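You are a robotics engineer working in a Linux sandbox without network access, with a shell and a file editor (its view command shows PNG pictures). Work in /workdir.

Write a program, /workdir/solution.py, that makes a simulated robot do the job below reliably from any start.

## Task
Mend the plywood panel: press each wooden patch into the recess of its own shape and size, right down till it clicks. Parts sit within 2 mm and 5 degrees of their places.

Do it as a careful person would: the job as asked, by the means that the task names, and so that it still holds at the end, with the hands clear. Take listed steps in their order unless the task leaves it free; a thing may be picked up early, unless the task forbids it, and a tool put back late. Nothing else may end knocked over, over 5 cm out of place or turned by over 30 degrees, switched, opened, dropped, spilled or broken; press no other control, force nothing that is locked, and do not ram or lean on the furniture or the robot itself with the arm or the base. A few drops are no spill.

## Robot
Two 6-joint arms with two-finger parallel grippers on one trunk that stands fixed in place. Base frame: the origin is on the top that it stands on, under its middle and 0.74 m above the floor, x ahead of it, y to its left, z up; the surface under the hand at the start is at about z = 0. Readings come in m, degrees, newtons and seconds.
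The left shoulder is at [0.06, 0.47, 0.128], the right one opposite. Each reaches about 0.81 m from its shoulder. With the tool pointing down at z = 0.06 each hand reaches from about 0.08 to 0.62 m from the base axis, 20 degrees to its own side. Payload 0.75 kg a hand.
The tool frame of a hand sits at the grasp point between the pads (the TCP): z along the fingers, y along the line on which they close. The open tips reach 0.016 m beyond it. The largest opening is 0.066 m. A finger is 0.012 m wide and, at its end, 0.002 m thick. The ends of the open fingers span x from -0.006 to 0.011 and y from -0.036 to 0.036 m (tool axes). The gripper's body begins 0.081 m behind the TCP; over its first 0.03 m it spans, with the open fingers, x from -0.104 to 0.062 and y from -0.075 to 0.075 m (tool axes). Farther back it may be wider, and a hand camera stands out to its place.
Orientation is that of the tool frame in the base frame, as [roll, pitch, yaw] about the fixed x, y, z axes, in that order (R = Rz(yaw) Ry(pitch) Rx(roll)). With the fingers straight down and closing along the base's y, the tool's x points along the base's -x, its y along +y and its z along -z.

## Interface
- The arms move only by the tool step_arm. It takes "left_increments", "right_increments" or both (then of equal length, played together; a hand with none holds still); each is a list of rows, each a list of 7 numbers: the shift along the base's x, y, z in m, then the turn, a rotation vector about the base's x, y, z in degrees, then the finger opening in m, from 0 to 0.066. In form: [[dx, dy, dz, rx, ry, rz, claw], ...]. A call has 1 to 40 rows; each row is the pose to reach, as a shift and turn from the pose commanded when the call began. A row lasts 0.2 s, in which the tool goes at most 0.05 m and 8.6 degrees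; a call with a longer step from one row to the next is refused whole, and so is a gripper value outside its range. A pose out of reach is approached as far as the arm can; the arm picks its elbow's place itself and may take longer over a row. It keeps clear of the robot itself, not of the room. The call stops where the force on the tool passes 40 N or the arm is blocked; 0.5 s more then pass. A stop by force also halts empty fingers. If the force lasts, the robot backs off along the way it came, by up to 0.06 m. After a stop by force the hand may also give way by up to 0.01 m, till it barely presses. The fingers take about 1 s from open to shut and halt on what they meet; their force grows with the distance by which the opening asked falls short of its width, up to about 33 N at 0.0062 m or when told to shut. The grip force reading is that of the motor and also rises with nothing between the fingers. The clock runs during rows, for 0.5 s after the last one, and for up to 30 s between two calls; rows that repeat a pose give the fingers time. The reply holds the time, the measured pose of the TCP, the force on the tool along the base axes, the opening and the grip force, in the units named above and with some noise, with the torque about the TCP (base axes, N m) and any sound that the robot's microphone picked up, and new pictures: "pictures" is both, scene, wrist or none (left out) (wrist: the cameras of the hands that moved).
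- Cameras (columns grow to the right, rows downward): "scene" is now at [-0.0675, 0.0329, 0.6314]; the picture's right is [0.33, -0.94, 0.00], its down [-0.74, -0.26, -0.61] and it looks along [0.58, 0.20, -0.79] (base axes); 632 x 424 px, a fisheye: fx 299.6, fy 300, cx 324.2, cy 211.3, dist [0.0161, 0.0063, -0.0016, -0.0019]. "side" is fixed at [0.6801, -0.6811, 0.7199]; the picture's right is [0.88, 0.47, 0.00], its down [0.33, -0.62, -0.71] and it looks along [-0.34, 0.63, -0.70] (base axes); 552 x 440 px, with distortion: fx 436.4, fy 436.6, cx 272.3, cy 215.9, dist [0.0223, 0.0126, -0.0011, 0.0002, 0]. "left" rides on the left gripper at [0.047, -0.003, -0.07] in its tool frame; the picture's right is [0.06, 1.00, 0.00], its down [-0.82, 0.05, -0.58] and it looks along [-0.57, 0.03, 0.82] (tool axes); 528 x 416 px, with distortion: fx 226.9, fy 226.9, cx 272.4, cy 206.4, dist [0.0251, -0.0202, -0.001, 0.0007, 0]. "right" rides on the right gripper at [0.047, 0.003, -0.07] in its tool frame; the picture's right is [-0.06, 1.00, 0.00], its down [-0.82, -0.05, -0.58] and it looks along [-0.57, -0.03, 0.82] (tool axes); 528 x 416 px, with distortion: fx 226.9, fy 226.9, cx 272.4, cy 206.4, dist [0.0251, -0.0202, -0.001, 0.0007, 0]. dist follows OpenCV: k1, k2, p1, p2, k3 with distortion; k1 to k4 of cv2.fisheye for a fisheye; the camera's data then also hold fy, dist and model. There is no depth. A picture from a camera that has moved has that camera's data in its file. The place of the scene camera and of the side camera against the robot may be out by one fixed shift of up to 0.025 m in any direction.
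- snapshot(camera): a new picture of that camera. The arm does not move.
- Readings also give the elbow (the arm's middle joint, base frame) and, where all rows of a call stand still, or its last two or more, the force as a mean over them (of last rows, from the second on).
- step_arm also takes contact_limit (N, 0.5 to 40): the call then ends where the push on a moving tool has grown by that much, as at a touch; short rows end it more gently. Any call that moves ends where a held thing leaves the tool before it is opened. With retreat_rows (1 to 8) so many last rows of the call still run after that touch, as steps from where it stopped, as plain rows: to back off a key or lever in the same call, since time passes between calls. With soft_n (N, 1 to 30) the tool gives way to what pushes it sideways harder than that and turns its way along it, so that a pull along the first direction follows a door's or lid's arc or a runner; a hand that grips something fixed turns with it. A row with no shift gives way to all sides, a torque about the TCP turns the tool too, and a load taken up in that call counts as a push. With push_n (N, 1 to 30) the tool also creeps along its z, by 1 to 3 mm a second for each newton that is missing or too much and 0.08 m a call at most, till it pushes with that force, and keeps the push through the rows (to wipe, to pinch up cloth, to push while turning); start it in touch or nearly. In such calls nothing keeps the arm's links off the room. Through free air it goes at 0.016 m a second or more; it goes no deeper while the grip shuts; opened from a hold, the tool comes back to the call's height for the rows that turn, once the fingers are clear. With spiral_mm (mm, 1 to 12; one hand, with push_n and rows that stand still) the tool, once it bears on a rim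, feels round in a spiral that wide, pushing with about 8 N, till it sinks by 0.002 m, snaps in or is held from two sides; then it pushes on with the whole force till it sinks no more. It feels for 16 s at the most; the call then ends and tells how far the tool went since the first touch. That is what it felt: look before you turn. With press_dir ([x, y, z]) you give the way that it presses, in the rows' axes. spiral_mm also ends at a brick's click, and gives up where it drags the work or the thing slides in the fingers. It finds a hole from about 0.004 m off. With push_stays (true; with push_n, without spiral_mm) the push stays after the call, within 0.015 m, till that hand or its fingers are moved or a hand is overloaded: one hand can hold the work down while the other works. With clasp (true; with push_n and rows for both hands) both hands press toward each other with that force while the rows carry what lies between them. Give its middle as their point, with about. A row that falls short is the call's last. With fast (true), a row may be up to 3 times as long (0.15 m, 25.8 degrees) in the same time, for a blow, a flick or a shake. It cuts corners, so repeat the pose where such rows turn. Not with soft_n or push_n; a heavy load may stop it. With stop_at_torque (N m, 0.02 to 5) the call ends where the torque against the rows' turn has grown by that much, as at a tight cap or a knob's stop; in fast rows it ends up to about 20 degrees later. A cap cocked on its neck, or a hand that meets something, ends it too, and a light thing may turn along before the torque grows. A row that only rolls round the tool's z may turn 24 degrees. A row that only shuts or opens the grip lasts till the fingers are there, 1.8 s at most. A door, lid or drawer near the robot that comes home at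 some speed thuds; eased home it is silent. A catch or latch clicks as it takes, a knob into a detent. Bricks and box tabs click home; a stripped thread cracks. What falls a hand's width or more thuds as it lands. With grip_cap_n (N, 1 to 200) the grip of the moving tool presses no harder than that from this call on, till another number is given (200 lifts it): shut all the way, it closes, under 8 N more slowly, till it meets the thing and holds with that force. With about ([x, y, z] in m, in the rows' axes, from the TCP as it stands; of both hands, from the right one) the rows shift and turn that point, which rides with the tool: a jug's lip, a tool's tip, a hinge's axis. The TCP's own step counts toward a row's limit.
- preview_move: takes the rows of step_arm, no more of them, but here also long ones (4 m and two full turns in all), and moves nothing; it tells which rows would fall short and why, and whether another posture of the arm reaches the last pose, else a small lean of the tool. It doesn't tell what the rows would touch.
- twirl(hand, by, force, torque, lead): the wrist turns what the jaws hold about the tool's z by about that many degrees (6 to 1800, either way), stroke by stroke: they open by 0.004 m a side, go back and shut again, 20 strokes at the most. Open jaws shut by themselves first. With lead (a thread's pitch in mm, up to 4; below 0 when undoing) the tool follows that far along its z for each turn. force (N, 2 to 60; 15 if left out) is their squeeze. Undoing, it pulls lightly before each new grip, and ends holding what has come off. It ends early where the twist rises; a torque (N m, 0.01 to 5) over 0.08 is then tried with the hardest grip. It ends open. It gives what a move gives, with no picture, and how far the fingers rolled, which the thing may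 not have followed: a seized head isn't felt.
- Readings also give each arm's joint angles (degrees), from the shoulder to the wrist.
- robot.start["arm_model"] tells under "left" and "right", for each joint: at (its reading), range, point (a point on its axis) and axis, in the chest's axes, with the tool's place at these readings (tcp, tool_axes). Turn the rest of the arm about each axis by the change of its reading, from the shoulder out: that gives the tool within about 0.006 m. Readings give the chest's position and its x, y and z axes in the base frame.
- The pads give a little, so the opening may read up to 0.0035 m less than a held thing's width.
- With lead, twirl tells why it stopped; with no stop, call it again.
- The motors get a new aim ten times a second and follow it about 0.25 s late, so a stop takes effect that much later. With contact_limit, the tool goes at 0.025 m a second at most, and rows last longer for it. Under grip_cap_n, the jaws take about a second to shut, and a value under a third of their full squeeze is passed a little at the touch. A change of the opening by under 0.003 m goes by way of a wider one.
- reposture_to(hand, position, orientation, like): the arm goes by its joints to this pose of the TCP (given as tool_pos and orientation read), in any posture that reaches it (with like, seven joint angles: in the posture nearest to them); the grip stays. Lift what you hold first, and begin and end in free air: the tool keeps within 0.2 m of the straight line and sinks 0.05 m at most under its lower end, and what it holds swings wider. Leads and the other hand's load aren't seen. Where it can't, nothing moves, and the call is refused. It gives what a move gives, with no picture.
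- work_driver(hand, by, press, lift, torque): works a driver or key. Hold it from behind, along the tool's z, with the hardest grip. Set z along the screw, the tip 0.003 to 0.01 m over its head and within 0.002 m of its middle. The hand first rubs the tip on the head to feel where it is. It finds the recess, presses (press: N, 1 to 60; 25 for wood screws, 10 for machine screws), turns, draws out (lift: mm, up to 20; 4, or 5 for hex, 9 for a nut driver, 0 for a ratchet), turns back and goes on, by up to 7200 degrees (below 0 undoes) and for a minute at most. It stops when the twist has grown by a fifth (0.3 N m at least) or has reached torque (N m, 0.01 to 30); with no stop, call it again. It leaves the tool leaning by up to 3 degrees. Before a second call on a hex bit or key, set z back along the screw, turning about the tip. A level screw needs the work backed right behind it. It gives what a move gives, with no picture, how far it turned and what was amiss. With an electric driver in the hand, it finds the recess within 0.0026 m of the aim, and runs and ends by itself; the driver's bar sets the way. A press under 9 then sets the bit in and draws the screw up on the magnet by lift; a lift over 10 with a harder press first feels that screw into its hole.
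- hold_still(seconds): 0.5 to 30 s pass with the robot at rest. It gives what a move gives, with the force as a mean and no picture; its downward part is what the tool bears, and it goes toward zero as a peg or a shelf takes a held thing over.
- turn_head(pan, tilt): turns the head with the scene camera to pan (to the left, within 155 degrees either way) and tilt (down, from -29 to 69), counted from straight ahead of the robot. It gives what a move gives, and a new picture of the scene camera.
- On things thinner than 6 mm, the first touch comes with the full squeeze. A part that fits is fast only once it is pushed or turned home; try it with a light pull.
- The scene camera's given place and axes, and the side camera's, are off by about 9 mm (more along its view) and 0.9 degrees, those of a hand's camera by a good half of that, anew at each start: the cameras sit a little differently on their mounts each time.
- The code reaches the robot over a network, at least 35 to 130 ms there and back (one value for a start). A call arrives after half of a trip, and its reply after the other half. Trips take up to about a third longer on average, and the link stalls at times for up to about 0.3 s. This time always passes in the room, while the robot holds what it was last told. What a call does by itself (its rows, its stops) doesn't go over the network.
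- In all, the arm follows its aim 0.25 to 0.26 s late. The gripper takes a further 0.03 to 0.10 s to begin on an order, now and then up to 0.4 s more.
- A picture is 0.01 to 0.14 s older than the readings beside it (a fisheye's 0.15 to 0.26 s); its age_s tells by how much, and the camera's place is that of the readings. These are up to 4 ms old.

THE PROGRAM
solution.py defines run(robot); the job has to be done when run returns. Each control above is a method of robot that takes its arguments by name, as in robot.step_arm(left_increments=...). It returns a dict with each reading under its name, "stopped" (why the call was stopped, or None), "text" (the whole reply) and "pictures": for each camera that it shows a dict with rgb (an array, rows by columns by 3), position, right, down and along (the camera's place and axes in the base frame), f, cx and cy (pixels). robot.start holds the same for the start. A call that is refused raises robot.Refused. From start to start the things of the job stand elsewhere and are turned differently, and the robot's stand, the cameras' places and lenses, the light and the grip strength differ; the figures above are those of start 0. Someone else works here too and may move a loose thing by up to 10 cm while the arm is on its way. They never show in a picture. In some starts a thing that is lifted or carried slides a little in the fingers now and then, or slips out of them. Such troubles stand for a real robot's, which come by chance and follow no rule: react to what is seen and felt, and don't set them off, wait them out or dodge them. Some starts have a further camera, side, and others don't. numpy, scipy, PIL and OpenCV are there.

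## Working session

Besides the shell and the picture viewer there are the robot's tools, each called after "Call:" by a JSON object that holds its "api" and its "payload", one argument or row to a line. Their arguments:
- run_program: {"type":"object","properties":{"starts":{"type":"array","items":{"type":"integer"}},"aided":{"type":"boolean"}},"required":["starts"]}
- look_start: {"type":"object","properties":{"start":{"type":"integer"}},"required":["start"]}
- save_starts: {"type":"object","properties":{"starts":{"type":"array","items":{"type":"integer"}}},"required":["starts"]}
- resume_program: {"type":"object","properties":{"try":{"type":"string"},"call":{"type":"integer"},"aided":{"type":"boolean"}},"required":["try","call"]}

Start 0 reads:
time_s: 0.0
left_tool_pos: [0.369, 0.1978, 0.2133]
left_orientation: [179.5, -0.6, 179.9]
left_force: [-0.6, 0.0, 0.5]
left_ft_torque: [0.0, 0.08, 0.02]
left_opening: 0.066
left_grasp_force: 0.1
left_joint angles: [41.4, 10.7, 0.0, 79.1, 0.0, 91.0, 41.3]
left_elbow: [0.1462, 0.394, 0.4119]
right_tool_pos: [0.2786, -0.0807, 0.2582]
right_orientation: [-179.3, -0.4, -180.0]
right_force: [0.0, 0.0, 1.0]
right_ft_torque: [0.01, 0.02, -0.01]
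right_opening: 0.066
right_grasp_force: 0.0
right_joint angles: [60.7, 19.7, 0.0, 57.4, 0.1, 103.8, 60.6]
right_elbow: [0.1371, -0.333, 0.3908]
chest position: [-0.0001, 0.0, 0.128]
chest axes: [[1.0, -0.0004, 0.0], [0.0004, 1.0, 0.0], [0.0, 0.0, 1.0]]
head pan, tilt: [19.5, 52.2]
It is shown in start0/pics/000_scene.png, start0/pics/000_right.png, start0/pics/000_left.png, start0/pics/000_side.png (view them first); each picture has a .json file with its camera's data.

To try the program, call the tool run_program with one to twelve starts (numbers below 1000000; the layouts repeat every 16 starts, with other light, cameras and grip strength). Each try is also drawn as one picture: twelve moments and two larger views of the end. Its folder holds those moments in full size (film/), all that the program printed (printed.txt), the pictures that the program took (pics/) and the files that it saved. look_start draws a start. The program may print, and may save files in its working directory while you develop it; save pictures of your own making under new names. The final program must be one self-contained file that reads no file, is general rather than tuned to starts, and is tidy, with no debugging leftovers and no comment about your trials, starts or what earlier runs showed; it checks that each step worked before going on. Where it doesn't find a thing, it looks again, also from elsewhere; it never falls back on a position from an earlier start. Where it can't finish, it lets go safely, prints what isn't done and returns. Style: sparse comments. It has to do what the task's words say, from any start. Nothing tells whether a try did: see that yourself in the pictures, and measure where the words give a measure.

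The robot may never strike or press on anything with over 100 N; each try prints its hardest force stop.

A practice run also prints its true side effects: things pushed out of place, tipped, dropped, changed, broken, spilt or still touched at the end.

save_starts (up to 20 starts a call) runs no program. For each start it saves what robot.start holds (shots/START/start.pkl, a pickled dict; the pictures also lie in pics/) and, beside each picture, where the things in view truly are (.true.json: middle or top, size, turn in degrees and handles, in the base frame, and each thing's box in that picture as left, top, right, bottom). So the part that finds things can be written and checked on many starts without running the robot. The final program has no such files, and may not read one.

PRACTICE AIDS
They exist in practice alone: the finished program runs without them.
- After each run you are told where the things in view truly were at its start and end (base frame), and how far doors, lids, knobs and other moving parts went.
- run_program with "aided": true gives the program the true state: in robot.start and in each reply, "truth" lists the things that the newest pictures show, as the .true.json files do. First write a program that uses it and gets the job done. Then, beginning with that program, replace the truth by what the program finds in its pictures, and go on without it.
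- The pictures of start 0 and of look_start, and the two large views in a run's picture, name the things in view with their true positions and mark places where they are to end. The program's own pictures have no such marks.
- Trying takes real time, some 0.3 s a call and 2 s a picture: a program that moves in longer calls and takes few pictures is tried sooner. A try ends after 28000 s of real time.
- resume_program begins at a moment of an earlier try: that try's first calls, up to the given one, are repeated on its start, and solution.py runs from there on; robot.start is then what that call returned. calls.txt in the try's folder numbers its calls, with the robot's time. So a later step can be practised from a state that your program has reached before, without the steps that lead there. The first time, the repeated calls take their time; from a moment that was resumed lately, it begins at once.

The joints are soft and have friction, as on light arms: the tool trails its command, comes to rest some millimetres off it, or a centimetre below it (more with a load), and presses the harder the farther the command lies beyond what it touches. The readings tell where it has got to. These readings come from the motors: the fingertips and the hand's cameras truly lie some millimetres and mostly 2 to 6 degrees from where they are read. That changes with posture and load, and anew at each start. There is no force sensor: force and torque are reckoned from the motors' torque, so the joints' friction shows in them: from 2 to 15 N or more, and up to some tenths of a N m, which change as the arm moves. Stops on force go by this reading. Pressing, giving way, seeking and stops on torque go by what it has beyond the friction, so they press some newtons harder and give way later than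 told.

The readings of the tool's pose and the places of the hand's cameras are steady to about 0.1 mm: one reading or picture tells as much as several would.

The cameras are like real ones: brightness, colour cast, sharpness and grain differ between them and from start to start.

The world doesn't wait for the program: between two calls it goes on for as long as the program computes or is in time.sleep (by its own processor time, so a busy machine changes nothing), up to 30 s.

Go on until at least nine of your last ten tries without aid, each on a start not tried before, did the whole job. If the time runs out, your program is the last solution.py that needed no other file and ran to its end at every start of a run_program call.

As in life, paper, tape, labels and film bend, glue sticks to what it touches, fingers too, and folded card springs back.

```bash
cd /workdir; ls -laR . | head -50; cat start0/pics/*.json; nproc; free -g; python3 -c "import cv2,scipy,numpy;print(cv2.__version__,scipy.__version__,numpy.__version__)"
```

```text
.:
total 16
drwxr-xr-x  4 agent agent 4096 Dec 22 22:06 .
drwxr-xr-x 22 root  root  4096 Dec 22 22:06 ..
drwxr-xr-x  2 agent agent 4096 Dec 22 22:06 pics
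drwxr-xr-x  3 agent agent 4096 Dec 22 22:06 start0

./pics:
total 8
drwxr-xr-x 2 agent agent 4096 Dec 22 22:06 .
drwxr-xr-x 4 agent agent 4096 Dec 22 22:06 ..

./start0:
total 12
drwxr-xr-x 3 agent agent 4096 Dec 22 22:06 .
drwxr-xr-x 4 agent agent 4096 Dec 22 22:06 ..
drwxr-xr-x 2 agent agent 4096 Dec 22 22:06 pics

./start0/pics:
total 1288
drwxr-xr-x 2 agent agent   4096 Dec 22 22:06 .
drwxr-xr-x 3 agent agent   4096 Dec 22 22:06 ..
-rw-r--r-- 1 agent agent    276 Jan  1  1970 000_left.json
-rw-r--r-- 1 agent agent 295876 Jan  1  1970 000_left.png
-rw-r--r-- 1 agent agent    279 Jan  1  1970 000_right.json
-rw-r--r-- 1 agent agent 286010 Jan  1  1970 000_right.png
-rw-r--r-- 1 agent agent    274 Jan  1  1970 000_scene.json
-rw-r--r-- 1 agent agent 352537 Jan  1  1970 000_scene.png
-rw-r--r-- 1 agent agent    276 Jan  1  1970 000_side.json
-rw-r--r-- 1 agent agent 349155 Jan  1  1970 000_side.png
{"position": [0.3218, 0.1944, 0.2843], "right": [-0.0579, 0.9982, 0.0105], "down": [0.8228, 0.0418, 0.5668], "along": [0.5654, 0.0414, -0.8238], "f": 226.9, "cx": 272.4, "cy": 206.4, "fy": 226.9, "dist": [0.0251, -0.0202, -0.001, 0.0007, 0], "model": "radial", "age_s": 0.027}{"position": [0.2311, -0.0766, 0.3283], "right": [0.0601, 0.9982, -0.0108], "down": [0.8211, -0.0433, 0.5692], "along": [0.5676, -0.0431, -0.8222], "f": 226.9, "cx": 272.4, "cy": 206.4, "fy": 226.9, "dist": [0.0251, -0.0202, -0.001, 0.0007, 0], "model": "radial", "age_s": 0.026}{"position": [-0.0675, 0.0329, 0.6314], "right": [0.334, -0.9426, 0.0], "down": [-0.7444, -0.2638, -0.6134], "along": [0.5781, 0.2049, -0.7898], "f": 299.6, "cx": 324.2, "cy": 211.3, "fy": 300.0, "dist": [0.0161, 0.0063, -0.0016, -0.0019], "model": "fisheye", "age_s": 0.16}{"position": [0.6801, -0.6811, 0.7199], "right": [0.8828, 0.4697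, 0.0], "down": [0.3287, -0.6179, -0.7142], "along": [-0.3355, 0.6305, -0.6999], "f": 436.4, "cx": 272.3, "cy": 215.9, "fy": 436.6, "dist": [0.0223, 0.0126, -0.0011, 0.0002, 0], "model": "radial", "age_s": 0.048}2
               total        used        free      shared  buff/cache   available
Mem:               3           0           3           0           0           3
Swap:              0           0           0
4.12.0 1.16.1 2.3.5
```

View /workdir/start0/pics/000_scene.png

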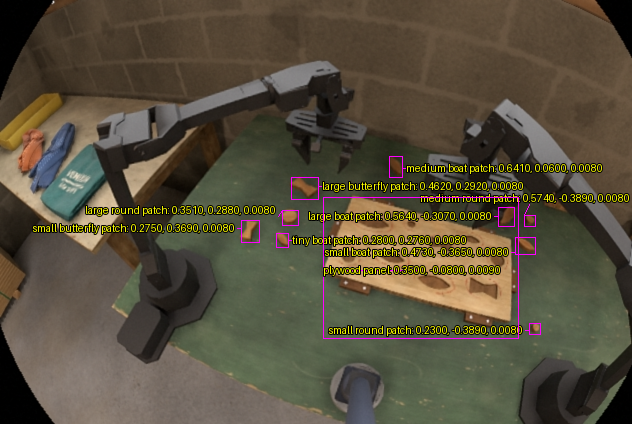

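View /workdir/start0/pics/000_right.png

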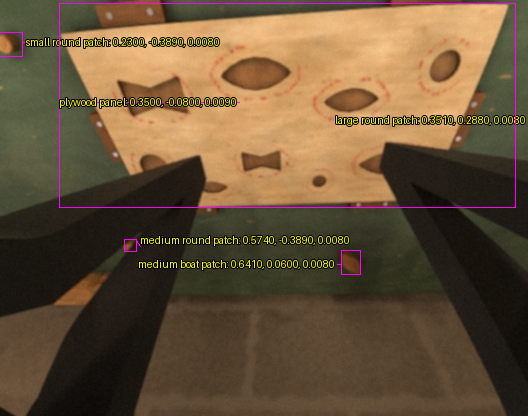

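View /workdir/start0/pics/000_left.png

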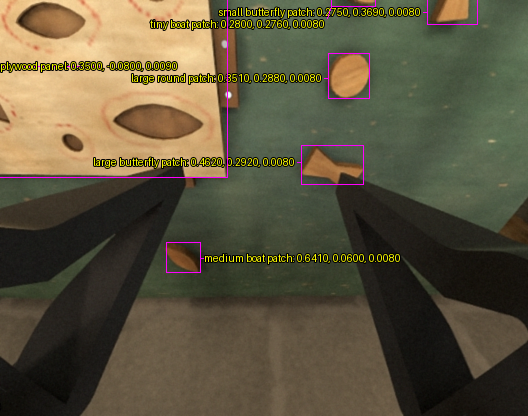

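View /workdir/start0/pics/000_side.png

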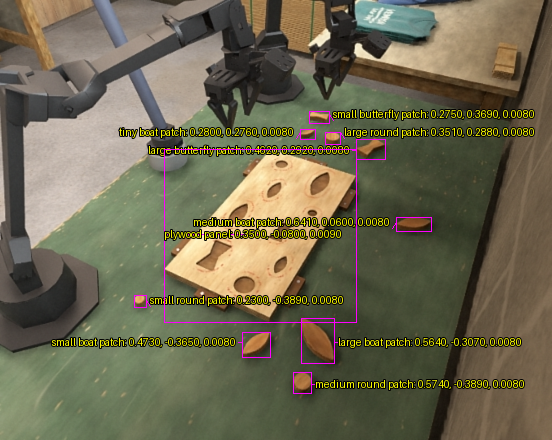

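Call:
{"api": "save_starts", "payload": {
  "starts": [0,1,2,3,4,5,6,7,8,9,10,11,12,13,14,15]
}}

```text
shots/0: start.pkl, pics/000_scene.true.json, pics/000_right.true.json, pics/000_left.true.json, pics/000_side.true.json
shots/1: start.pkl, pics/000_scene.true.json, pics/000_right.true.json, pics/000_left.true.json, pics/000_side.true.json
shots/2: start.pkl, pics/000_scene.true.json, pics/000_right.true.json, pics/000_left.true.json, pics/000_side.true.json
shots/3: start.pkl, pics/000_scene.true.json, pics/000_right.true.json, pics/000_left.true.json, pics/000_side.true.json
shots/4: start.pkl, pics/000_scene.true.json, pics/000_right.true.json, pics/000_left.true.json, pics/000_side.true.json
shots/5: start.pkl, pics/000_scene.true.json, pics/000_right.true.json, pics/000_left.true.json, pics/000_side.true.json
shots/6: start.pkl, pics/000_scene.true.json, pics/000_right.true.json, pics/000_left.true.json, pics/000_side.true.json
shots/7: start.pkl, pics/000_scene.true.json, pics/000_right.true.json, pics/000_left.true.json, pics/000_side.true.json
shots/8: start.pkl, pics/000_scene.true.json, pics/000_right.true.json, pics/000_left.true.json, pics/000_side.true.json
shots/9: start.pkl, pics/000_scene.true.json, pics/000_right.true.json, pics/000_left.true.json, pics/000_side.true.json
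shots/10: start.pkl, pics/000_scene.true.json, pics/000_right.true.json, pics/000_left.true.json, pics/000_side.true.json
shots/11: start.pkl, pics/000_scene.true.json, pics/000_right.true.json, pics/000_left.true.json, pics/000_side.true.json
shots/12: start.pkl, pics/000_scene.true.json, pics/000_right.true.json, pics/000_left.true.json, pics/000_side.true.json
shots/13: start.pkl, pics/000_scene.true.json, pics/000_right.true.json, pics/000_left.true.json, pics/000_side.true.json
shots/14: start.pkl, pics/000_scene.true.json, pics/000_right.true.json, pics/000_left.true.json, pics/000_side.true.json
shots/15: start.pkl, pics/000_scene.true.json, pics/000_right.true.json, pics/000_left.true.json, pics/000_side.true.json
```

```bash
cd /workdir; ls shots/0 shots/0/pics; cat shots/0/pics/000_scene.true.json; echo; python3 -c "
import pickle,pprint
d=pickle.load(open('shots/0/start.pkl','rb'))
for k,v in d.items():
    if k=='pictures':
        for c,p in v.items(): print(c,{a:(b if a!='rgb' else b.shape) for a,b in p.items()})
    else: print(k); pprint.pprint(v,width=200)
"
```

```text
shots/0:
pics
start.pkl

shots/0/pics:
000_left.json
000_left.png
000_left.true.json
000_right.json
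000_right.png
000_right.true.json
000_scene.json
000_scene.png
000_scene.true.json
000_side.json
000_side.png
000_side.true.json
{"time_s": 0.0, "things": [{"name": "large boat patch", "centre": [0.564, -0.307, 0.008], "size": [0.096, 0.038, 0.015], "yaw": -31.0, "tilt": 0, "foot_top_z": [0.0, 0.015], "box": [498, 207, 514, 226]}, {"name": "small round patch", "centre": [0.23, -0.389, 0.008], "size": [0.02, 0.02, 0.015], "yaw": -51.0, "tilt": 0, "foot_top_z": [0.0, 0.015], "box": [529, 323, 540, 334]}, {"name": "small butterfly patch", "centre": [0.275, 0.369, 0.008], "size": [0.054, 0.03, 0.015], "yaw": 8.0, "tilt": 0, "foot_top_z": [0.0, 0.015], "box": [241, 220, 259, 242]}, {"name": "tiny boat patch", "centre": [0.28, 0.276, 0.008], "size": [0.048, 0.021, 0.015], "yaw": -122.0, "tilt": 0, "foot_top_z": [0.0, 0.015], "box": [276, 233, 288, 247]}, {"name": "large round patch", "centre": [0.351, 0.288, 0.008], "size": [0.04, 0.04, 0.015], "yaw": -70.0, "tilt": 0, "foot_top_z": [0.0, 0.015], "box": [282, 210, 298, 225]}, {"name": "medium round patch", "centre": [0.574, -0.389, 0.008], "size": [0.03, 0.03, 0.015], "yaw": 75.0, "tilt": 0, "foot_top_z": [0.0, 0.015], "box": [524, 215, 535, 226]}, {"name": "small boat patch", "centre": [0.473, -0.365, 0.008], "size": [0.063, 0.026, 0.015], "yaw": -111.0, "tilt": 0, "foot_top_z": [0.0, 0.015], "box": [515, 237, 535, 254]}, {"name": "medium boat patch", "centre": [0.641, 0.06, 0.008], "size": [0.079, 0.032, 0.015], "yaw": -147.0, "tilt": 0, "foot_top_z": [0.0, 0.015], "box": [389, 156, 402, 177]}, {"name": "large butterfly patch", "centre": [0.462, 0.292, 0.008], "size": [0.074, 0.04, 0.015], "yaw": 68.0, "tilt": 0, "foot_top_z": [0.0, 0.015], "box": [291, 177, 318, 199]}, {"name": "plywood panel", "centre": [0.35, -0.08, 0.009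], "size": [0.46, 0.24, 0.018], "yaw": -90.0, "tilt": 0, "foot_top_z": [0.0, 0.018], "box": [323, 197, 518, 338]}]}
stopped
None
text
('time_s: 0.0\n'
 'left_tool_pos: [0.369, 0.1978, 0.2133]\n'
 'left_orientation: [179.5, -0.6, 179.9]\n'
 'left_force: [-0.6, 0.0, 0.5]\n'
 'left_ft_torque: [0.0, 0.08, 0.02]\n'
 'left_opening: 0.066\n'
 'left_grasp_force: 0.1\n'
 'left_joint angles: [41.4, 10.7, 0.0, 79.1, 0.0, 91.0, 41.3]\n'
 'left_elbow: [0.1462, 0.394, 0.4119]\n'
 'right_tool_pos: [0.2786, -0.0807, 0.2582]\n'
 'right_orientation: [-179.3, -0.4, -180.0]\n'
 'right_force: [0.0, 0.0, 1.0]\n'
 'right_ft_torque: [0.01, 0.02, -0.01]\n'
 'right_opening: 0.066\n'
 'right_grasp_force: 0.0\n'
 'right_joint angles: [60.7, 19.7, 0.0, 57.4, 0.1, 103.8, 60.6]\n'
 'right_elbow: [0.1371, -0.333, 0.3908]\n'
 'chest position: [-0.0001, 0.0, 0.128]\n'
 'chest axes: [[1.0, -0.0004, 0.0], [0.0004, 1.0, 0.0], [0.0, 0.0, 1.0]]\n'
 'head pan, tilt: [19.5, 52.2]')
time_s
0.0
left_tool_pos
[0.369, 0.1978, 0.2133]
left_orientation
[179.5, -0.6, 179.9]
left_force
[-0.6, 0.0, 0.5]
left_ft_torque
[0.0, 0.08, 0.02]
left_opening
0.066
left_grasp_force
0.1
left_joint angles
[41.4, 10.7, 0.0, 79.1, 0.0, 91.0, 41.3]
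left_elbow
[0.1462, 0.394, 0.4119]
right_tool_pos
[0.2786, -0.0807, 0.2582]
right_orientation
[-179.3, -0.4, -180.0]
right_force
[0.0, 0.0, 1.0]
right_ft_torque
[0.01, 0.02, -0.01]
right_opening
0.066
right_grasp_force
0.0
right_joint angles
[60.7, 19.7, 0.0, 57.4, 0.1, 103.8, 60.6]
right_elbow
[0.1371, -0.333, 0.3908]
chest position
[-0.0001, 0.0, 0.128]
chest axes
[[1.0, -0.0004, 0.0], [0.0004, 1.0, 0.0], [0.0, 0.0, 1.0]]
head pan, tilt
[19.5, 52.2]
scene {'position': array([-0.0675,  0.0329,  0.6314]), 'right': array([ 0.334 , -0.9426,  0.    ]), 'down': array([-0.7444, -0.2638, -0.6134]), 'along': array([ 0.5781,  0.2049, -0.7898]), 'f': 299.6, 'cx': 324.2, 'cy': 211.3, 'fy': 300.0, 'dist': array([ 0.0161,  0.0063, -0.0016, -0.0019]), 'model': 'fisheye', 'age_s': 0.16, 'rgb': (424, 632, 3)}
right {'position': array([ 0.2311, -0.0766,  0.3283]), 'right': array([ 0.0601,  0.9982, -0.0108]), 'down': array([ 0.8211, -0.0433,  0.5692]), 'along': array([ 0.5676, -0.0431, -0.8222]), 'f': 226.9, 'cx': 272.4, 'cy': 206.4, 'fy': 226.9, 'dist': array([ 0.0251, -0.0202, -0.001 ,  0.0007,  0.    ]), 'model': 'radial', 'age_s': 0.026, 'rgb': (416, 528, 3)}
left {'position': array([0.3218, 0.1944, 0.2843]), 'right': array([-0.0579,  0.9982,  0.0105]), 'down': array([0.8228, 0.0418, 0.5668]), 'along': array([ 0.5654,  0.0414, -0.8238]), 'f': 226.9, 'cx': 272.4, 'cy': 206.4, 'fy': 226.9, 'dist': array([ 0.0251, -0.0202, -0.001 ,  0.0007,  0.    ]), 'model': 'radial', 'age_s': 0.027, 'rgb': (416, 528, 3)}
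side {'position': array([ 0.6801, -0.6811,  0.7199]), 'right': array([0.8828, 0.4697, 0.    ]), 'down': array([ 0.3287, -0.6179, -0.7142]), 'along': array([-0.3355,  0.6305, -0.6999]), 'f': 436.4, 'cx': 272.3, 'cy': 215.9, 'fy': 436.6, 'dist': array([ 0.0223,  0.0126, -0.0011,  0.0002,  0.    ]), 'model': 'radial', 'age_s': 0.048, 'rgb': (440, 552, 3)}
arm_model
{'left': {'at': [41.38, 10.69, 0.0, 79.05, 0.02, 91.04, 41.3],
          'axis': [[0.0, 0.0, -1.0], [0.6611, 0.7503, 0.0], [0.0, 0.0, 0.0], [0.6611, 0.7503, 0.0], [-0.7503, 0.6611, -0.0045], [0.6611, 0.7503, -0.0003], [0.0105, -0.0088, 0.9999]],
          'point': [[0.06, 0.47, -0.048], [0.06, 0.47, 0.0], [0.06, 0.47, 0.0], [0.1457, 0.3945, 0.2838], [0.2957, 0.2623, 0.2847], [0.3708, 0.1962, 0.2851], [0.3697, 0.1971, 0.1804]],
          'range': [[-175.0, 175.0], [-104.0, 70.0], [0.0, 0.0], [2.0, 178.0], [-175.0, 175.0], [-105.0, 126.0], [-175.0, 175.0]],
          'slides': [False, False, False, False, False, False, False],
          'tcp': [0.3687, 0.198, 0.0854],
          'tool_axes': [[-1.0, 0.0006, 0.0097], [0.0007, 1.0, 0.0088], [-0.0097, 0.0088, -0.9999]]},
 'right': {'at': [60.67, 19.66, 0.0, 57.35, 0.07, 103.77, 60.6],
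           'axis': [[0.0, 0.0, 1.0], [-0.8718, 0.4898, 0.0], [0.0, 0.0, 0.0], [-0.8718, 0.4898, 0.0], [0.4773, 0.8495, 0.2247], [-0.872, 0.4896, 0.0011], [-0.0077, -0.0114, -0.9999]],
           'point': [[0.06, -0.47, -0.048], [0.06, -0.47, 0.0], [0.06, -0.47, 0.0], [0.1369, -0.3331, 0.2625], [0.2324, -0.1632, 0.3075], [0.2801, -0.0783, 0.3299], [0.2793, -0.0795, 0.2252]],
           'range': [[-175.0, 175.0], [-104.0, 70.0], [0.0, 0.0], [2.0, 178.0], [-175.0, 175.0], [-105.0, 126.0], [-175.0, 175.0]],
           'slides': [False, False, False, False, False, False, False],
           'tcp': [0.2786, -0.0805, 0.1302],
           'tool_axes': [[-1.0, -0.0007, 0.0069], [-0.0008, 0.9999, -0.0114], [-0.0069, -0.0114, -0.9999]]}}
```

```bash
cd /workdir; cat > lay.py <<'E'
import json,pickle,glob,sys
for s in range(16):
    T={}
    for f in glob.glob(f'shots/{s}/pics/*.true.json'):
        for t in json.load(open(f))['things']: T[t['name']]=t
    d=pickle.load(open(f'shots/{s}/start.pkl','rb'))
    print('==',s,d['left_tool_pos'],d['right_tool_pos'],d['head pan, tilt'],d['chest position'],{c:(p['rgb'].shape[:2],p['f'],p['model'],list(map(float,p['position']))) for c,p in d['pictures'].items()})
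    for n,t in sorted(T.items()): print('  ',n,t['centre'],t['size'],t['yaw'],{k:v for k,v in t.items() if k not in('name','centre','size','yaw','box','tilt','foot_top_z')})
E
python3 lay.py
python3 -c "
from PIL import Image
import pickle,numpy as np
for cam in ['scene','right','left','side']:
  for g in range(2):
    W=Image.new('RGB',(700*3,500*3))
    for i in range(8):
        d=pickle.load(open(f'shots/{g*8+i}/start.pkl','rb'))
        if cam in d['pictures']: W.paste(Image.fromarray(d['pictures'][cam]['rgb']),(700*(i%3),500*(i//3)))
    W.save(f'pics/m_{cam}{g}.png')
"
```

```text
== 0 [0.369, 0.1978, 0.2133] [0.2786, -0.0807, 0.2582] [19.5, 52.2] [-0.0001, 0.0, 0.128] {'scene': ((424, 632), 299.6, 'fisheye', [-0.0675, 0.0329, 0.6314]), 'right': ((416, 528), 226.9, 'radial', [0.2311, -0.0766, 0.3283]), 'left': ((416, 528), 226.9, 'radial', [0.3218, 0.1944, 0.2843]), 'side': ((440, 552), 436.4, 'radial', [0.6801, -0.6811, 0.7199])}
   large boat patch [0.564, -0.307, 0.008] [0.096, 0.038, 0.015] -31.0 {}
   large butterfly patch [0.462, 0.292, 0.008] [0.074, 0.04, 0.015] 68.0 {}
   large round patch [0.351, 0.288, 0.008] [0.04, 0.04, 0.015] -70.0 {}
   medium boat patch [0.641, 0.06, 0.008] [0.079, 0.032, 0.015] -147.0 {}
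   medium round patch [0.574, -0.389, 0.008] [0.03, 0.03, 0.015] 75.0 {}
   plywood panel [0.35, -0.08, 0.009] [0.46, 0.24, 0.018] -90.0 {}
   small boat patch [0.473, -0.365, 0.008] [0.063, 0.026, 0.015] -111.0 {}
   small butterfly patch [0.275, 0.369, 0.008] [0.054, 0.03, 0.015] 8.0 {}
   small round patch [0.23, -0.389, 0.008] [0.02, 0.02, 0.015] -51.0 {}
   tiny boat patch [0.28, 0.276, 0.008] [0.048, 0.021, 0.015] -122.0 {}
== 1 [0.2909, 0.2026, 0.3133] [0.3429, -0.0879, 0.2329] [4.7, 35.3] [0.0002, -0.0, 0.128] {'scene': ((424, 632), 299.6, 'fisheye', [-0.0416, 0.0097, 0.6636]), 'right': ((416, 528), 226.9, 'radial', [0.2956, -0.084, 0.3029]), 'left': ((416, 528), 226.9, 'radial', [0.2436, 0.199, 0.3842]), 'side': ((440, 552), 387.2, 'radial', [0.4619, 0.6706, 0.7889])}
   large boat patch [0.524, -0.346, 0.008] [0.096, 0.038, 0.015] -51.0 {}
   large butterfly patch [0.309, 0.32, 0.008] [0.074, 0.04, 0.015] -30.0 {}
   large round patch [0.508, 0.395, 0.008] [0.04, 0.04, 0.015] 80.0 {}
   medium boat patch [0.562, 0.246, 0.008] [0.079, 0.032, 0.015] -178.0 {}
   medium round patch [0.386, -0.532, 0.008] [0.03, 0.03, 0.015] 56.0 {}
   plywood panel [0.3, -0.03, 0.009] [0.46, 0.24, 0.018] -90.0 {}
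   small boat patch [0.389, -0.382, 0.008] [0.063, 0.026, 0.015] 97.0 {}
   small butterfly patch [0.337, 0.427, 0.008] [0.054, 0.03, 0.015] 37.0 {}
   small round patch [0.221, -0.409, 0.008] [0.02, 0.02, 0.015] -159.0 {}
   tiny boat patch [0.185, 0.358, 0.008] [0.048, 0.021, 0.015] 178.0 {}
== 2 [0.3764, 0.1829, 0.2131] [0.3324, -0.1233, 0.2606] [3.1, 51.8] [-0.0, 0.0, 0.1281] {'scene': ((424, 632), 299.6, 'fisheye', [-0.0614, 0.0053, 0.6321]), 'right': ((416, 528), 226.9, 'radial', [0.2854, -0.119, 0.3305]), 'left': ((416, 528), 226.9, 'radial', [0.3294, 0.1797, 0.284]), 'side': ((440, 552), 399.9, 'radial', [0.7401, -0.5138, 0.8439])}
   large boat patch [0.487, -0.401, 0.008] [0.096, 0.038, 0.015] -150.0 {}
   large butterfly patch [0.484, 0.285, 0.008] [0.074, 0.04, 0.015] -8.0 {}
   large round patch [0.331, 0.433, 0.008] [0.04, 0.04, 0.015] 176.0 {}
   medium boat patch [0.435, 0.401, 0.008] [0.079, 0.032, 0.015] 17.0 {}
   medium round patch [0.457, -0.482, 0.008] [0.03, 0.03, 0.015] -12.0 {}
   plywood panel [0.35, -0.03, 0.009] [0.46, 0.24, 0.018] -90.0 {}
   small boat patch [0.344, -0.412, 0.008] [0.063, 0.026, 0.015] -114.0 {}
   small butterfly patch [0.241, 0.448, 0.008] [0.054, 0.03, 0.015] -13.0 {}
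   small round patch [0.295, -0.33, 0.008] [0.02, 0.02, 0.015] 66.0 {}
   tiny boat patch [0.242, 0.282, 0.008] [0.048, 0.021, 0.015] -39.0 {}
== 3 [0.3448, 0.0819, 0.24] [0.3158, -0.1609, 0.2505] [10.3, 63.6] [0.0001, -0.0001, 0.1281] {'scene': ((424, 632), 299.6, 'fisheye', [-0.082, 0.0143, 0.6137]), 'right': ((416, 528), 226.9, 'radial', [0.2687, -0.1582, 0.3205]), 'left': ((416, 528), 226.9, 'radial', [0.2982, 0.0778, 0.3108]), 'side': ((440, 552), 397.1, 'radial', [0.5512, -0.8244, 0.8537])}
   large boat patch [0.425, -0.566, 0.008] [0.096, 0.038, 0.015] -175.0 {}
   large butterfly patch [0.413, 0.2, 0.008] [0.074, 0.04, 0.015] -151.0 {}
   large round patch [0.409, 0.283, 0.008] [0.04, 0.04, 0.015] -20.0 {}
   medium boat patch [0.578, 0.186, 0.008] [0.079, 0.032, 0.015] -106.0 {}
   medium round patch [0.332, -0.591, 0.008] [0.03, 0.03, 0.015] 14.0 {}
   plywood panel [0.35, -0.13, 0.009] [0.46, 0.24, 0.018] -90.0 {}
   small boat patch [0.353, -0.42, 0.008] [0.063, 0.026, 0.015] 140.0 {}
   small butterfly patch [0.198, 0.394, 0.008] [0.054, 0.03, 0.015] -29.0 {}
   small round patch [0.156, -0.38, 0.008] [0.02, 0.02, 0.015] 176.0 {}
   tiny boat patch [0.232, 0.239, 0.008] [0.048, 0.021, 0.015] -25.0 {}
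== 4 [0.3145, 0.1627, 0.2439] [0.3242, -0.1422, 0.2138] [-2.2, 43.1] [-0.0, 0.0002, 0.128] {'scene': ((424, 632), 299.6, 'fisheye', [-0.0496, -0.0042, 0.648]), 'right': ((416, 528), 226.9, 'radial', [0.2784, -0.1386, 0.2838]), 'left': ((416, 528), 226.9, 'radial', [0.2684, 0.1598, 0.3147]), 'side': ((440, 552), 418.7, 'radial', [0.6344, -0.6729, 0.7948])}
   large boat patch [0.484, -0.417, 0.008] [0.096, 0.038, 0.015] -16.0 {}
   large butterfly patch [0.356, 0.225, 0.008] [0.074, 0.04, 0.015] -6.0 {}
   large round patch [0.399, 0.319, 0.008] [0.04, 0.04, 0.015] -155.0 {}
   medium boat patch [0.476, 0.178, 0.008] [0.079, 0.032, 0.015] -118.0 {}
   medium round patch [0.281, -0.486, 0.008] [0.03, 0.03, 0.015] -114.0 {}
   plywood panel [0.3, -0.08, 0.009] [0.46, 0.24, 0.018] -90.0 {}
   small boat patch [0.314, -0.386, 0.008] [0.063, 0.026, 0.015] 161.0 {}
   small butterfly patch [0.183, 0.337, 0.008] [0.054, 0.03, 0.015] 21.0 {}
   small round patch [0.19, -0.394, 0.008] [0.02, 0.02, 0.015] 59.0 {}
   tiny boat patch [0.074, 0.143, 0.008] [0.048, 0.021, 0.015] -80.0 {}
== 5 [0.3326, 0.124, 0.268] [0.3494, -0.2301, 0.2139] [-12.9, 45.9] [0.0, -0.0, 0.128] {'scene': ((424, 632), 299.6, 'fisheye', [-0.0559, -0.0238, 0.6426]), 'right': ((416, 528), 226.9, 'radial', [0.3029, -0.2277, 0.2841]), 'left': ((416, 528), 226.9, 'radial', [0.2866, 0.1203, 0.3389]), 'side': ((440, 552), 431.6, 'radial', [0.7242, -0.6103, 0.8465])}
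   large boat patch [0.506, -0.411, 0.008] [0.096, 0.038, 0.015] 10.0 {}
   large butterfly patch [0.394, 0.207, 0.008] [0.074, 0.04, 0.015] -93.0 {}
   large round patch [0.413, 0.306, 0.008] [0.04, 0.04, 0.015] 66.0 {}
   medium boat patch [0.513, 0.286, 0.008] [0.079, 0.032, 0.015] 44.0 {}
   medium round patch [0.295, -0.525, 0.008] [0.03, 0.03, 0.015] 20.0 {}
   plywood panel [0.35, -0.13, 0.009] [0.46, 0.24, 0.018] -90.0 {}
   small boat patch [0.286, -0.418, 0.008] [0.063, 0.026, 0.015] -90.0 {}
   small butterfly patch [0.217, 0.266, 0.008] [0.054, 0.03, 0.015] -154.0 {}
   small round patch [0.227, -0.395, 0.008] [0.02, 0.02, 0.015] 80.0 {}
   tiny boat patch [0.206, 0.144, 0.008] [0.048, 0.021, 0.015] -96.0 {}
== 6 [0.3312, 0.1258, 0.2135] [0.2692, -0.1078, 0.2679] [-21.0, 55.6] [0.0, 0.0001, 0.1279] {'scene': ((424, 632), 299.6, 'fisheye', [-0.0734, -0.0333, 0.6256]), 'right': ((416, 528), 226.9, 'radial', [0.2211, -0.1036, 0.3371]), 'left': ((416, 528), 226.9, 'radial', [0.284, 0.1224, 0.2842]), 'side': ((440, 552), 452.6, 'radial', [0.6774, -0.8835, 0.7283])}
   large boat patch [0.629, -0.389, 0.008] [0.096, 0.038, 0.015] -21.0 {}
   large butterfly patch [0.366, 0.277, 0.008] [0.074, 0.04, 0.015] -87.0 {}
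   large round patch [0.507, 0.248, 0.008] [0.04, 0.04, 0.015] -146.0 {}
   medium boat patch [0.62, 0.12, 0.008] [0.079, 0.032, 0.015] -140.0 {}
   medium round patch [0.496, -0.568, 0.008] [0.03, 0.03, 0.015] 39.0 {}
   plywood panel [0.35, -0.13, 0.009] [0.46, 0.24, 0.018] -90.0 {}
   small boat patch [0.527, -0.413, 0.008] [0.063, 0.026, 0.015] 22.0 {}
   small butterfly patch [0.256, 0.414, 0.008] [0.054, 0.03, 0.015] -156.0 {}
   small round patch [0.185, -0.447, 0.008] [0.02, 0.02, 0.015] 127.0 {}
   tiny boat patch [0.192, 0.176, 0.008] [0.048, 0.021, 0.015] 99.0 {}
== 7 [0.3779, 0.1808, 0.2138] [0.3232, -0.1443, 0.2592] [11.8, 42.2] [0.0001, -0.0, 0.128] {'scene': ((424, 632), 299.6, 'fisheye', [-0.0509, 0.0227, 0.6497]), 'right': ((416, 528), 226.9, 'radial', [0.2771, -0.1414, 0.3295]), 'left': ((416, 528), 226.9, 'radial', [0.3315, 0.1776, 0.2845]), 'side': ((440, 552), 397.3, 'radial', [0.7025, 0.4448, 0.9367])}
   large boat patch [0.435, -0.441, 0.008] [0.096, 0.038, 0.015] -84.0 {}
   large butterfly patch [0.369, 0.232, 0.008] [0.074, 0.04, 0.015] -130.0 {}
   large round patch [0.332, 0.355, 0.008] [0.04, 0.04, 0.015] 57.0 {}
   medium boat patch [0.59, 0.179, 0.008] [0.079, 0.032, 0.015] 25.0 {}
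   medium round patch [0.353, -0.553, 0.008] [0.03, 0.03, 0.015] 102.0 {}
   plywood panel [0.35, -0.13, 0.009] [0.46, 0.24, 0.018] -90.0 {}
   small boat patch [0.345, -0.436, 0.008] [0.063, 0.026, 0.015] -150.0 {}
   small butterfly patch [0.13, 0.357, 0.008] [0.054, 0.03, 0.015] -50.0 {}
   small round patch [0.176, -0.482, 0.008] [0.02, 0.02, 0.015] -12.0 {}
   tiny boat patch [0.276, 0.242, 0.008] [0.048, 0.021, 0.015] 70.0 {}
== 8 [0.3556, 0.2212, 0.2135] [0.3409, -0.0959, 0.239] [10.0, 43.8] [-0.0, 0.0, 0.1281] {'scene': ((424, 632), 299.6, 'fisheye', [-0.0521, 0.0191, 0.6466]), 'right': ((416, 528), 226.9, 'radial', [0.294, -0.0916, 0.3088]), 'left': ((416, 528), 226.9, 'radial', [0.3084, 0.218, 0.2846]), 'side': ((440, 552), 563.7, 'radial', [0.3216, 0.8104, 1.2074])}
   large boat patch [0.371, -0.398, 0.008] [0.096, 0.038, 0.015] 7.0 {}
   large butterfly patch [0.238, 0.289, 0.008] [0.074, 0.04, 0.015] 134.0 {}
   large round patch [0.331, 0.314, 0.008] [0.04, 0.04, 0.015] 174.0 {}
   medium boat patch [0.471, 0.343, 0.008] [0.079, 0.032, 0.015] 155.0 {}
   medium round patch [0.486, -0.527, 0.008] [0.03, 0.03, 0.015] -101.0 {}
   plywood panel [0.3, -0.03, 0.009] [0.46, 0.24, 0.018] -90.0 {}
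   small boat patch [0.141, -0.357, 0.008] [0.063, 0.026, 0.015] -112.0 {}
   small butterfly patch [0.204, 0.407, 0.008] [0.054, 0.03, 0.015] -49.0 {}
   small round patch [0.228, -0.352, 0.008] [0.02, 0.02, 0.015] -89.0 {}
   tiny boat patch [0.129, 0.293, 0.008] [0.048, 0.021, 0.015] -91.0 {}
== 9 [0.3257, 0.1401, 0.246] [0.379, -0.1777, 0.2135] [7.5, 38.8] [-0.0001, -0.0001, 0.128] {'scene': ((424, 632), 299.6, 'fisheye', [-0.0458, 0.0151, 0.6563]), 'right': ((416, 528), 226.9, 'radial', [0.3319, -0.1735, 0.2837]), 'left': ((416, 528), 226.9, 'radial', [0.2783, 0.1369, 0.3168]), 'side': ((440, 552), 591.7, 'radial', [0.5422, 0.9636, 0.8946])}
   large boat patch [0.53, -0.326, 0.008] [0.096, 0.038, 0.015] -167.0 {}
   large butterfly patch [0.328, 0.193, 0.008] [0.074, 0.04, 0.015] 69.0 {}
   large round patch [0.36, 0.371, 0.008] [0.04, 0.04, 0.015] 153.0 {}
   medium boat patch [0.508, 0.247, 0.008] [0.079, 0.032, 0.015] -65.0 {}
   medium round patch [0.385, -0.606, 0.008] [0.03, 0.03, 0.015] 129.0 {}
   plywood panel [0.3, -0.13, 0.009] [0.46, 0.24, 0.018] -90.0 {}
   small boat patch [0.421, -0.437, 0.008] [0.063, 0.026, 0.015] 5.0 {}
   small butterfly patch [0.281, 0.285, 0.008] [0.054, 0.03, 0.015] -180.0 {}
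   small round patch [0.209, -0.412, 0.008] [0.02, 0.02, 0.015] 1.0 {}
   tiny boat patch [0.211, 0.211, 0.008] [0.048, 0.021, 0.015] -178.0 {}
== 10 [0.3076, 0.1762, 0.2701] [0.3422, -0.0903, 0.2132] [-14.6, 63.9] [0.0001, 0.0, 0.1281] {'scene': ((424, 632), 299.6, 'fisheye', [-0.0839, -0.0198, 0.6133]), 'right': ((416, 528), 226.9, 'radial', [0.296, -0.0865, 0.2831]), 'left': ((416, 528), 226.9, 'radial', [0.261, 0.173, 0.341]), 'side': ((440, 552), 495.6, 'radial', [0.6214, -0.8256, 0.6676])}
   large boat patch [0.567, -0.339, 0.008] [0.096, 0.038, 0.015] 90.0 {}
   large butterfly patch [0.386, 0.245, 0.008] [0.074, 0.04, 0.015] -143.0 {}
   large round patch [0.392, 0.366, 0.008] [0.04, 0.04, 0.015] -38.0 {}
   medium boat patch [0.594, 0.251, 0.008] [0.079, 0.032, 0.015] 147.0 {}
   medium round patch [0.279, -0.48, 0.008] [0.03, 0.03, 0.015] -156.0 {}
   plywood panel [0.3, -0.08, 0.009] [0.46, 0.24, 0.018] -90.0 {}
   small boat patch [0.346, -0.405, 0.008] [0.063, 0.026, 0.015] -94.0 {}
   small butterfly patch [0.236, 0.362, 0.008] [0.054, 0.03, 0.015] 164.0 {}
   small round patch [0.177, -0.503, 0.008] [0.02, 0.02, 0.015] 164.0 {}
   tiny boat patch [0.096, 0.191, 0.008] [0.048, 0.021, 0.015] -30.0 {}
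== 11 [0.2852, 0.2109, 0.2894] [0.347, -0.0708, 0.2128] [-9.9, 56.5] [-0.0001, -0.0001, 0.1281] {'scene': ((424, 632), 299.6, 'fisheye', [-0.0699, -0.0158, 0.6243]), 'right': ((416, 528), 226.9, 'radial', [0.2997, -0.0678, 0.2828]), 'left': ((416, 528), 226.9, 'radial', [0.2381, 0.2072, 0.3604]), 'side': ((440, 552), 429.4, 'radial', [-0.0642, -0.5471, 0.8731])}
   large boat patch [0.568, -0.25, 0.008] [0.096, 0.038, 0.015] 135.0 {}
   large butterfly patch [0.358, 0.306, 0.008] [0.074, 0.04, 0.015] 116.0 {}
   large round patch [0.441, 0.384, 0.008] [0.04, 0.04, 0.015] 177.0 {}
   medium boat patch [0.528, 0.26, 0.008] [0.079, 0.032, 0.015] -2.0 {}
   medium round patch [0.358, -0.502, 0.008] [0.03, 0.03, 0.015] -107.0 {}
   plywood panel [0.3, -0.03, 0.009] [0.46, 0.24, 0.018] -90.0 {}
   small boat patch [0.319, -0.384, 0.008] [0.063, 0.026, 0.015] 94.0 {}
   small butterfly patch [0.26, 0.438, 0.008] [0.054, 0.03, 0.015] 102.0 {}
   small round patch [0.151, -0.265, 0.008] [0.02, 0.02, 0.015] -82.0 {}
   tiny boat patch [0.253, 0.312, 0.008] [0.048, 0.021, 0.015] 136.0 {}
== 12 [0.3618, 0.2107, 0.2137] [0.3252, -0.1399, 0.2134] [2.1, 54.4] [-0.0, -0.0001, 0.1279] {'scene': ((424, 632), 299.6, 'fisheye', [-0.0653, 0.0035, 0.6276]), 'right': ((416, 528), 226.9, 'radial', [0.2782, -0.1362, 0.2836]), 'left': ((416, 528), 226.9, 'radial', [0.3144, 0.2073, 0.2846]), 'side': ((440, 552), 439.3, 'radial', [0.6728, 0.4377, 0.8982])}
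   large boat patch [0.447, -0.328, 0.008] [0.096, 0.038, 0.015] -172.0 {}
   large butterfly patch [0.552, 0.144, 0.008] [0.074, 0.04, 0.015] 179.0 {}
   large round patch [0.355, 0.319, 0.008] [0.04, 0.04, 0.015] -40.0 {}
   medium boat patch [0.478, 0.271, 0.008] [0.079, 0.032, 0.015] 136.0 {}
   medium round patch [0.443, -0.446, 0.008] [0.03, 0.03, 0.015] 56.0 {}
   plywood panel [0.35, -0.03, 0.009] [0.46, 0.24, 0.018] -90.0 {}
   small boat patch [0.3, -0.338, 0.008] [0.063, 0.026, 0.015] 159.0 {}
   small butterfly patch [0.337, 0.425, 0.008] [0.054, 0.03, 0.015] 36.0 {}
   small round patch [0.108, -0.344, 0.008] [0.02, 0.02, 0.015] 176.0 {}
   tiny boat patch [0.151, 0.142, 0.008] [0.048, 0.021, 0.015] -67.0 {}
== 13 [0.3454, 0.0794, 0.2122] [0.3003, -0.1888, 0.2918] [-25.2, 53.7] [-0.0002, 0.0, 0.1279] {'scene': ((424, 632), 299.6, 'fisheye', [-0.0732, -0.0407, 0.6289]), 'right': ((416, 528), 226.9, 'radial', [0.2541, -0.1857, 0.362]), 'left': ((416, 528), 226.9, 'radial', [0.2994, 0.0763, 0.2834]), 'side': ((440, 552), 562.8, 'radial', [0.7364, -0.7206, 1.18])}
   large boat patch [0.465, -0.43, 0.008] [0.096, 0.038, 0.015] -62.0 {}
   large butterfly patch [0.394, 0.214, 0.008] [0.074, 0.04, 0.015] -11.0 {}
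   large round patch [0.397, 0.319, 0.008] [0.04, 0.04, 0.015] -13.0 {}
   medium boat patch [0.526, 0.241, 0.008] [0.079, 0.032, 0.015] 100.0 {}
   medium round patch [0.286, -0.413, 0.008] [0.03, 0.03, 0.015] -115.0 {}
   plywood panel [0.35, -0.13, 0.009] [0.46, 0.24, 0.018] -90.0 {}
   small boat patch [0.387, -0.447, 0.008] [0.063, 0.026, 0.015] 108.0 {}
   small butterfly patch [0.312, 0.248, 0.008] [0.054, 0.03, 0.015] -66.0 {}
   small round patch [0.189, -0.519, 0.008] [0.02, 0.02, 0.015] 41.0 {}
   tiny boat patch [0.167, 0.151, 0.008] [0.048, 0.021, 0.015] -117.0 {}
== 14 [0.3383, 0.3367, 0.292] [0.2876, -0.0343, 0.2127] [18.0, 62.6] [0.0001, -0.0002, 0.128] {'scene': ((424, 632), 299.6, 'fisheye', [-0.0829, 0.0251, 0.6151]), 'right': ((416, 528), 226.9, 'radial', [0.2418, -0.031, 0.2827]), 'left': ((416, 528), 226.9, 'radial', [0.292, 0.3342, 0.3629]), 'side': ((440, 552), 427.1, 'radial', [0.5261, -0.53, 0.8336])}
   large boat patch [0.418, -0.305, 0.008] [0.096, 0.038, 0.015] 89.0 {}
   large butterfly patch [0.415, 0.328, 0.008] [0.074, 0.04, 0.015] 7.0 {}
   large round patch [0.327, 0.383, 0.008] [0.04, 0.04, 0.015] 154.0 {}
   medium boat patch [0.44, 0.401, 0.008] [0.079, 0.032, 0.015] -156.0 {}
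   medium round patch [0.093, -0.244, 0.008] [0.03, 0.03, 0.015] 48.0 {}
   plywood panel [0.3, 0.02, 0.009] [0.46, 0.24, 0.018] -90.0 {}
   small boat patch [0.219, -0.255, 0.008] [0.063, 0.026, 0.015] 147.0 {}
   small butterfly patch [0.364, 0.514, 0.008] [0.054, 0.03, 0.015] 119.0 {}
   small round patch [0.092, -0.193, 0.008] [0.02, 0.02, 0.015] -179.0 {}
   tiny boat patch [0.186, 0.434, 0.008] [0.048, 0.021, 0.015] -157.0 {}
== 15 [0.3386, 0.1057, 0.2374] [0.3336, -0.1201, 0.2595] [-20.3, 66.3] [-0.0001, -0.0, 0.1281] {'scene': ((424, 632), 299.6, 'fisheye', [-0.0904, -0.0257, 0.61]), 'right': ((416, 528), 226.9, 'radial', [0.2876, -0.1167, 0.3294]), 'left': ((416, 528), 226.9, 'radial', [0.2921, 0.1023, 0.3083]), 'side': ((440, 552), 409.4, 'radial', [0.4144, -0.8502, 0.8012])}
   large boat patch [0.454, -0.414, 0.008] [0.096, 0.038, 0.015] -102.0 {}
   large butterfly patch [0.375, 0.258, 0.008] [0.074, 0.04, 0.015] 68.0 {}
   large round patch [0.452, 0.228, 0.008] [0.04, 0.04, 0.015] -97.0 {}
   medium boat patch [0.595, 0.23, 0.008] [0.079, 0.032, 0.015] -113.0 {}
   medium round patch [0.424, -0.529, 0.008] [0.03, 0.03, 0.015] -82.0 {}
   plywood panel [0.35, -0.08, 0.009] [0.46, 0.24, 0.018] -90.0 {}
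   small boat patch [0.371, -0.393, 0.008] [0.063, 0.026, 0.015] 32.0 {}
   small butterfly patch [0.164, 0.353, 0.008] [0.054, 0.03, 0.015] -58.0 {}
   small round patch [0.288, -0.365, 0.008] [0.02, 0.02, 0.015] -50.0 {}
   tiny boat patch [0.146, 0.146, 0.008] [0.048, 0.021, 0.015] 149.0 {}
```

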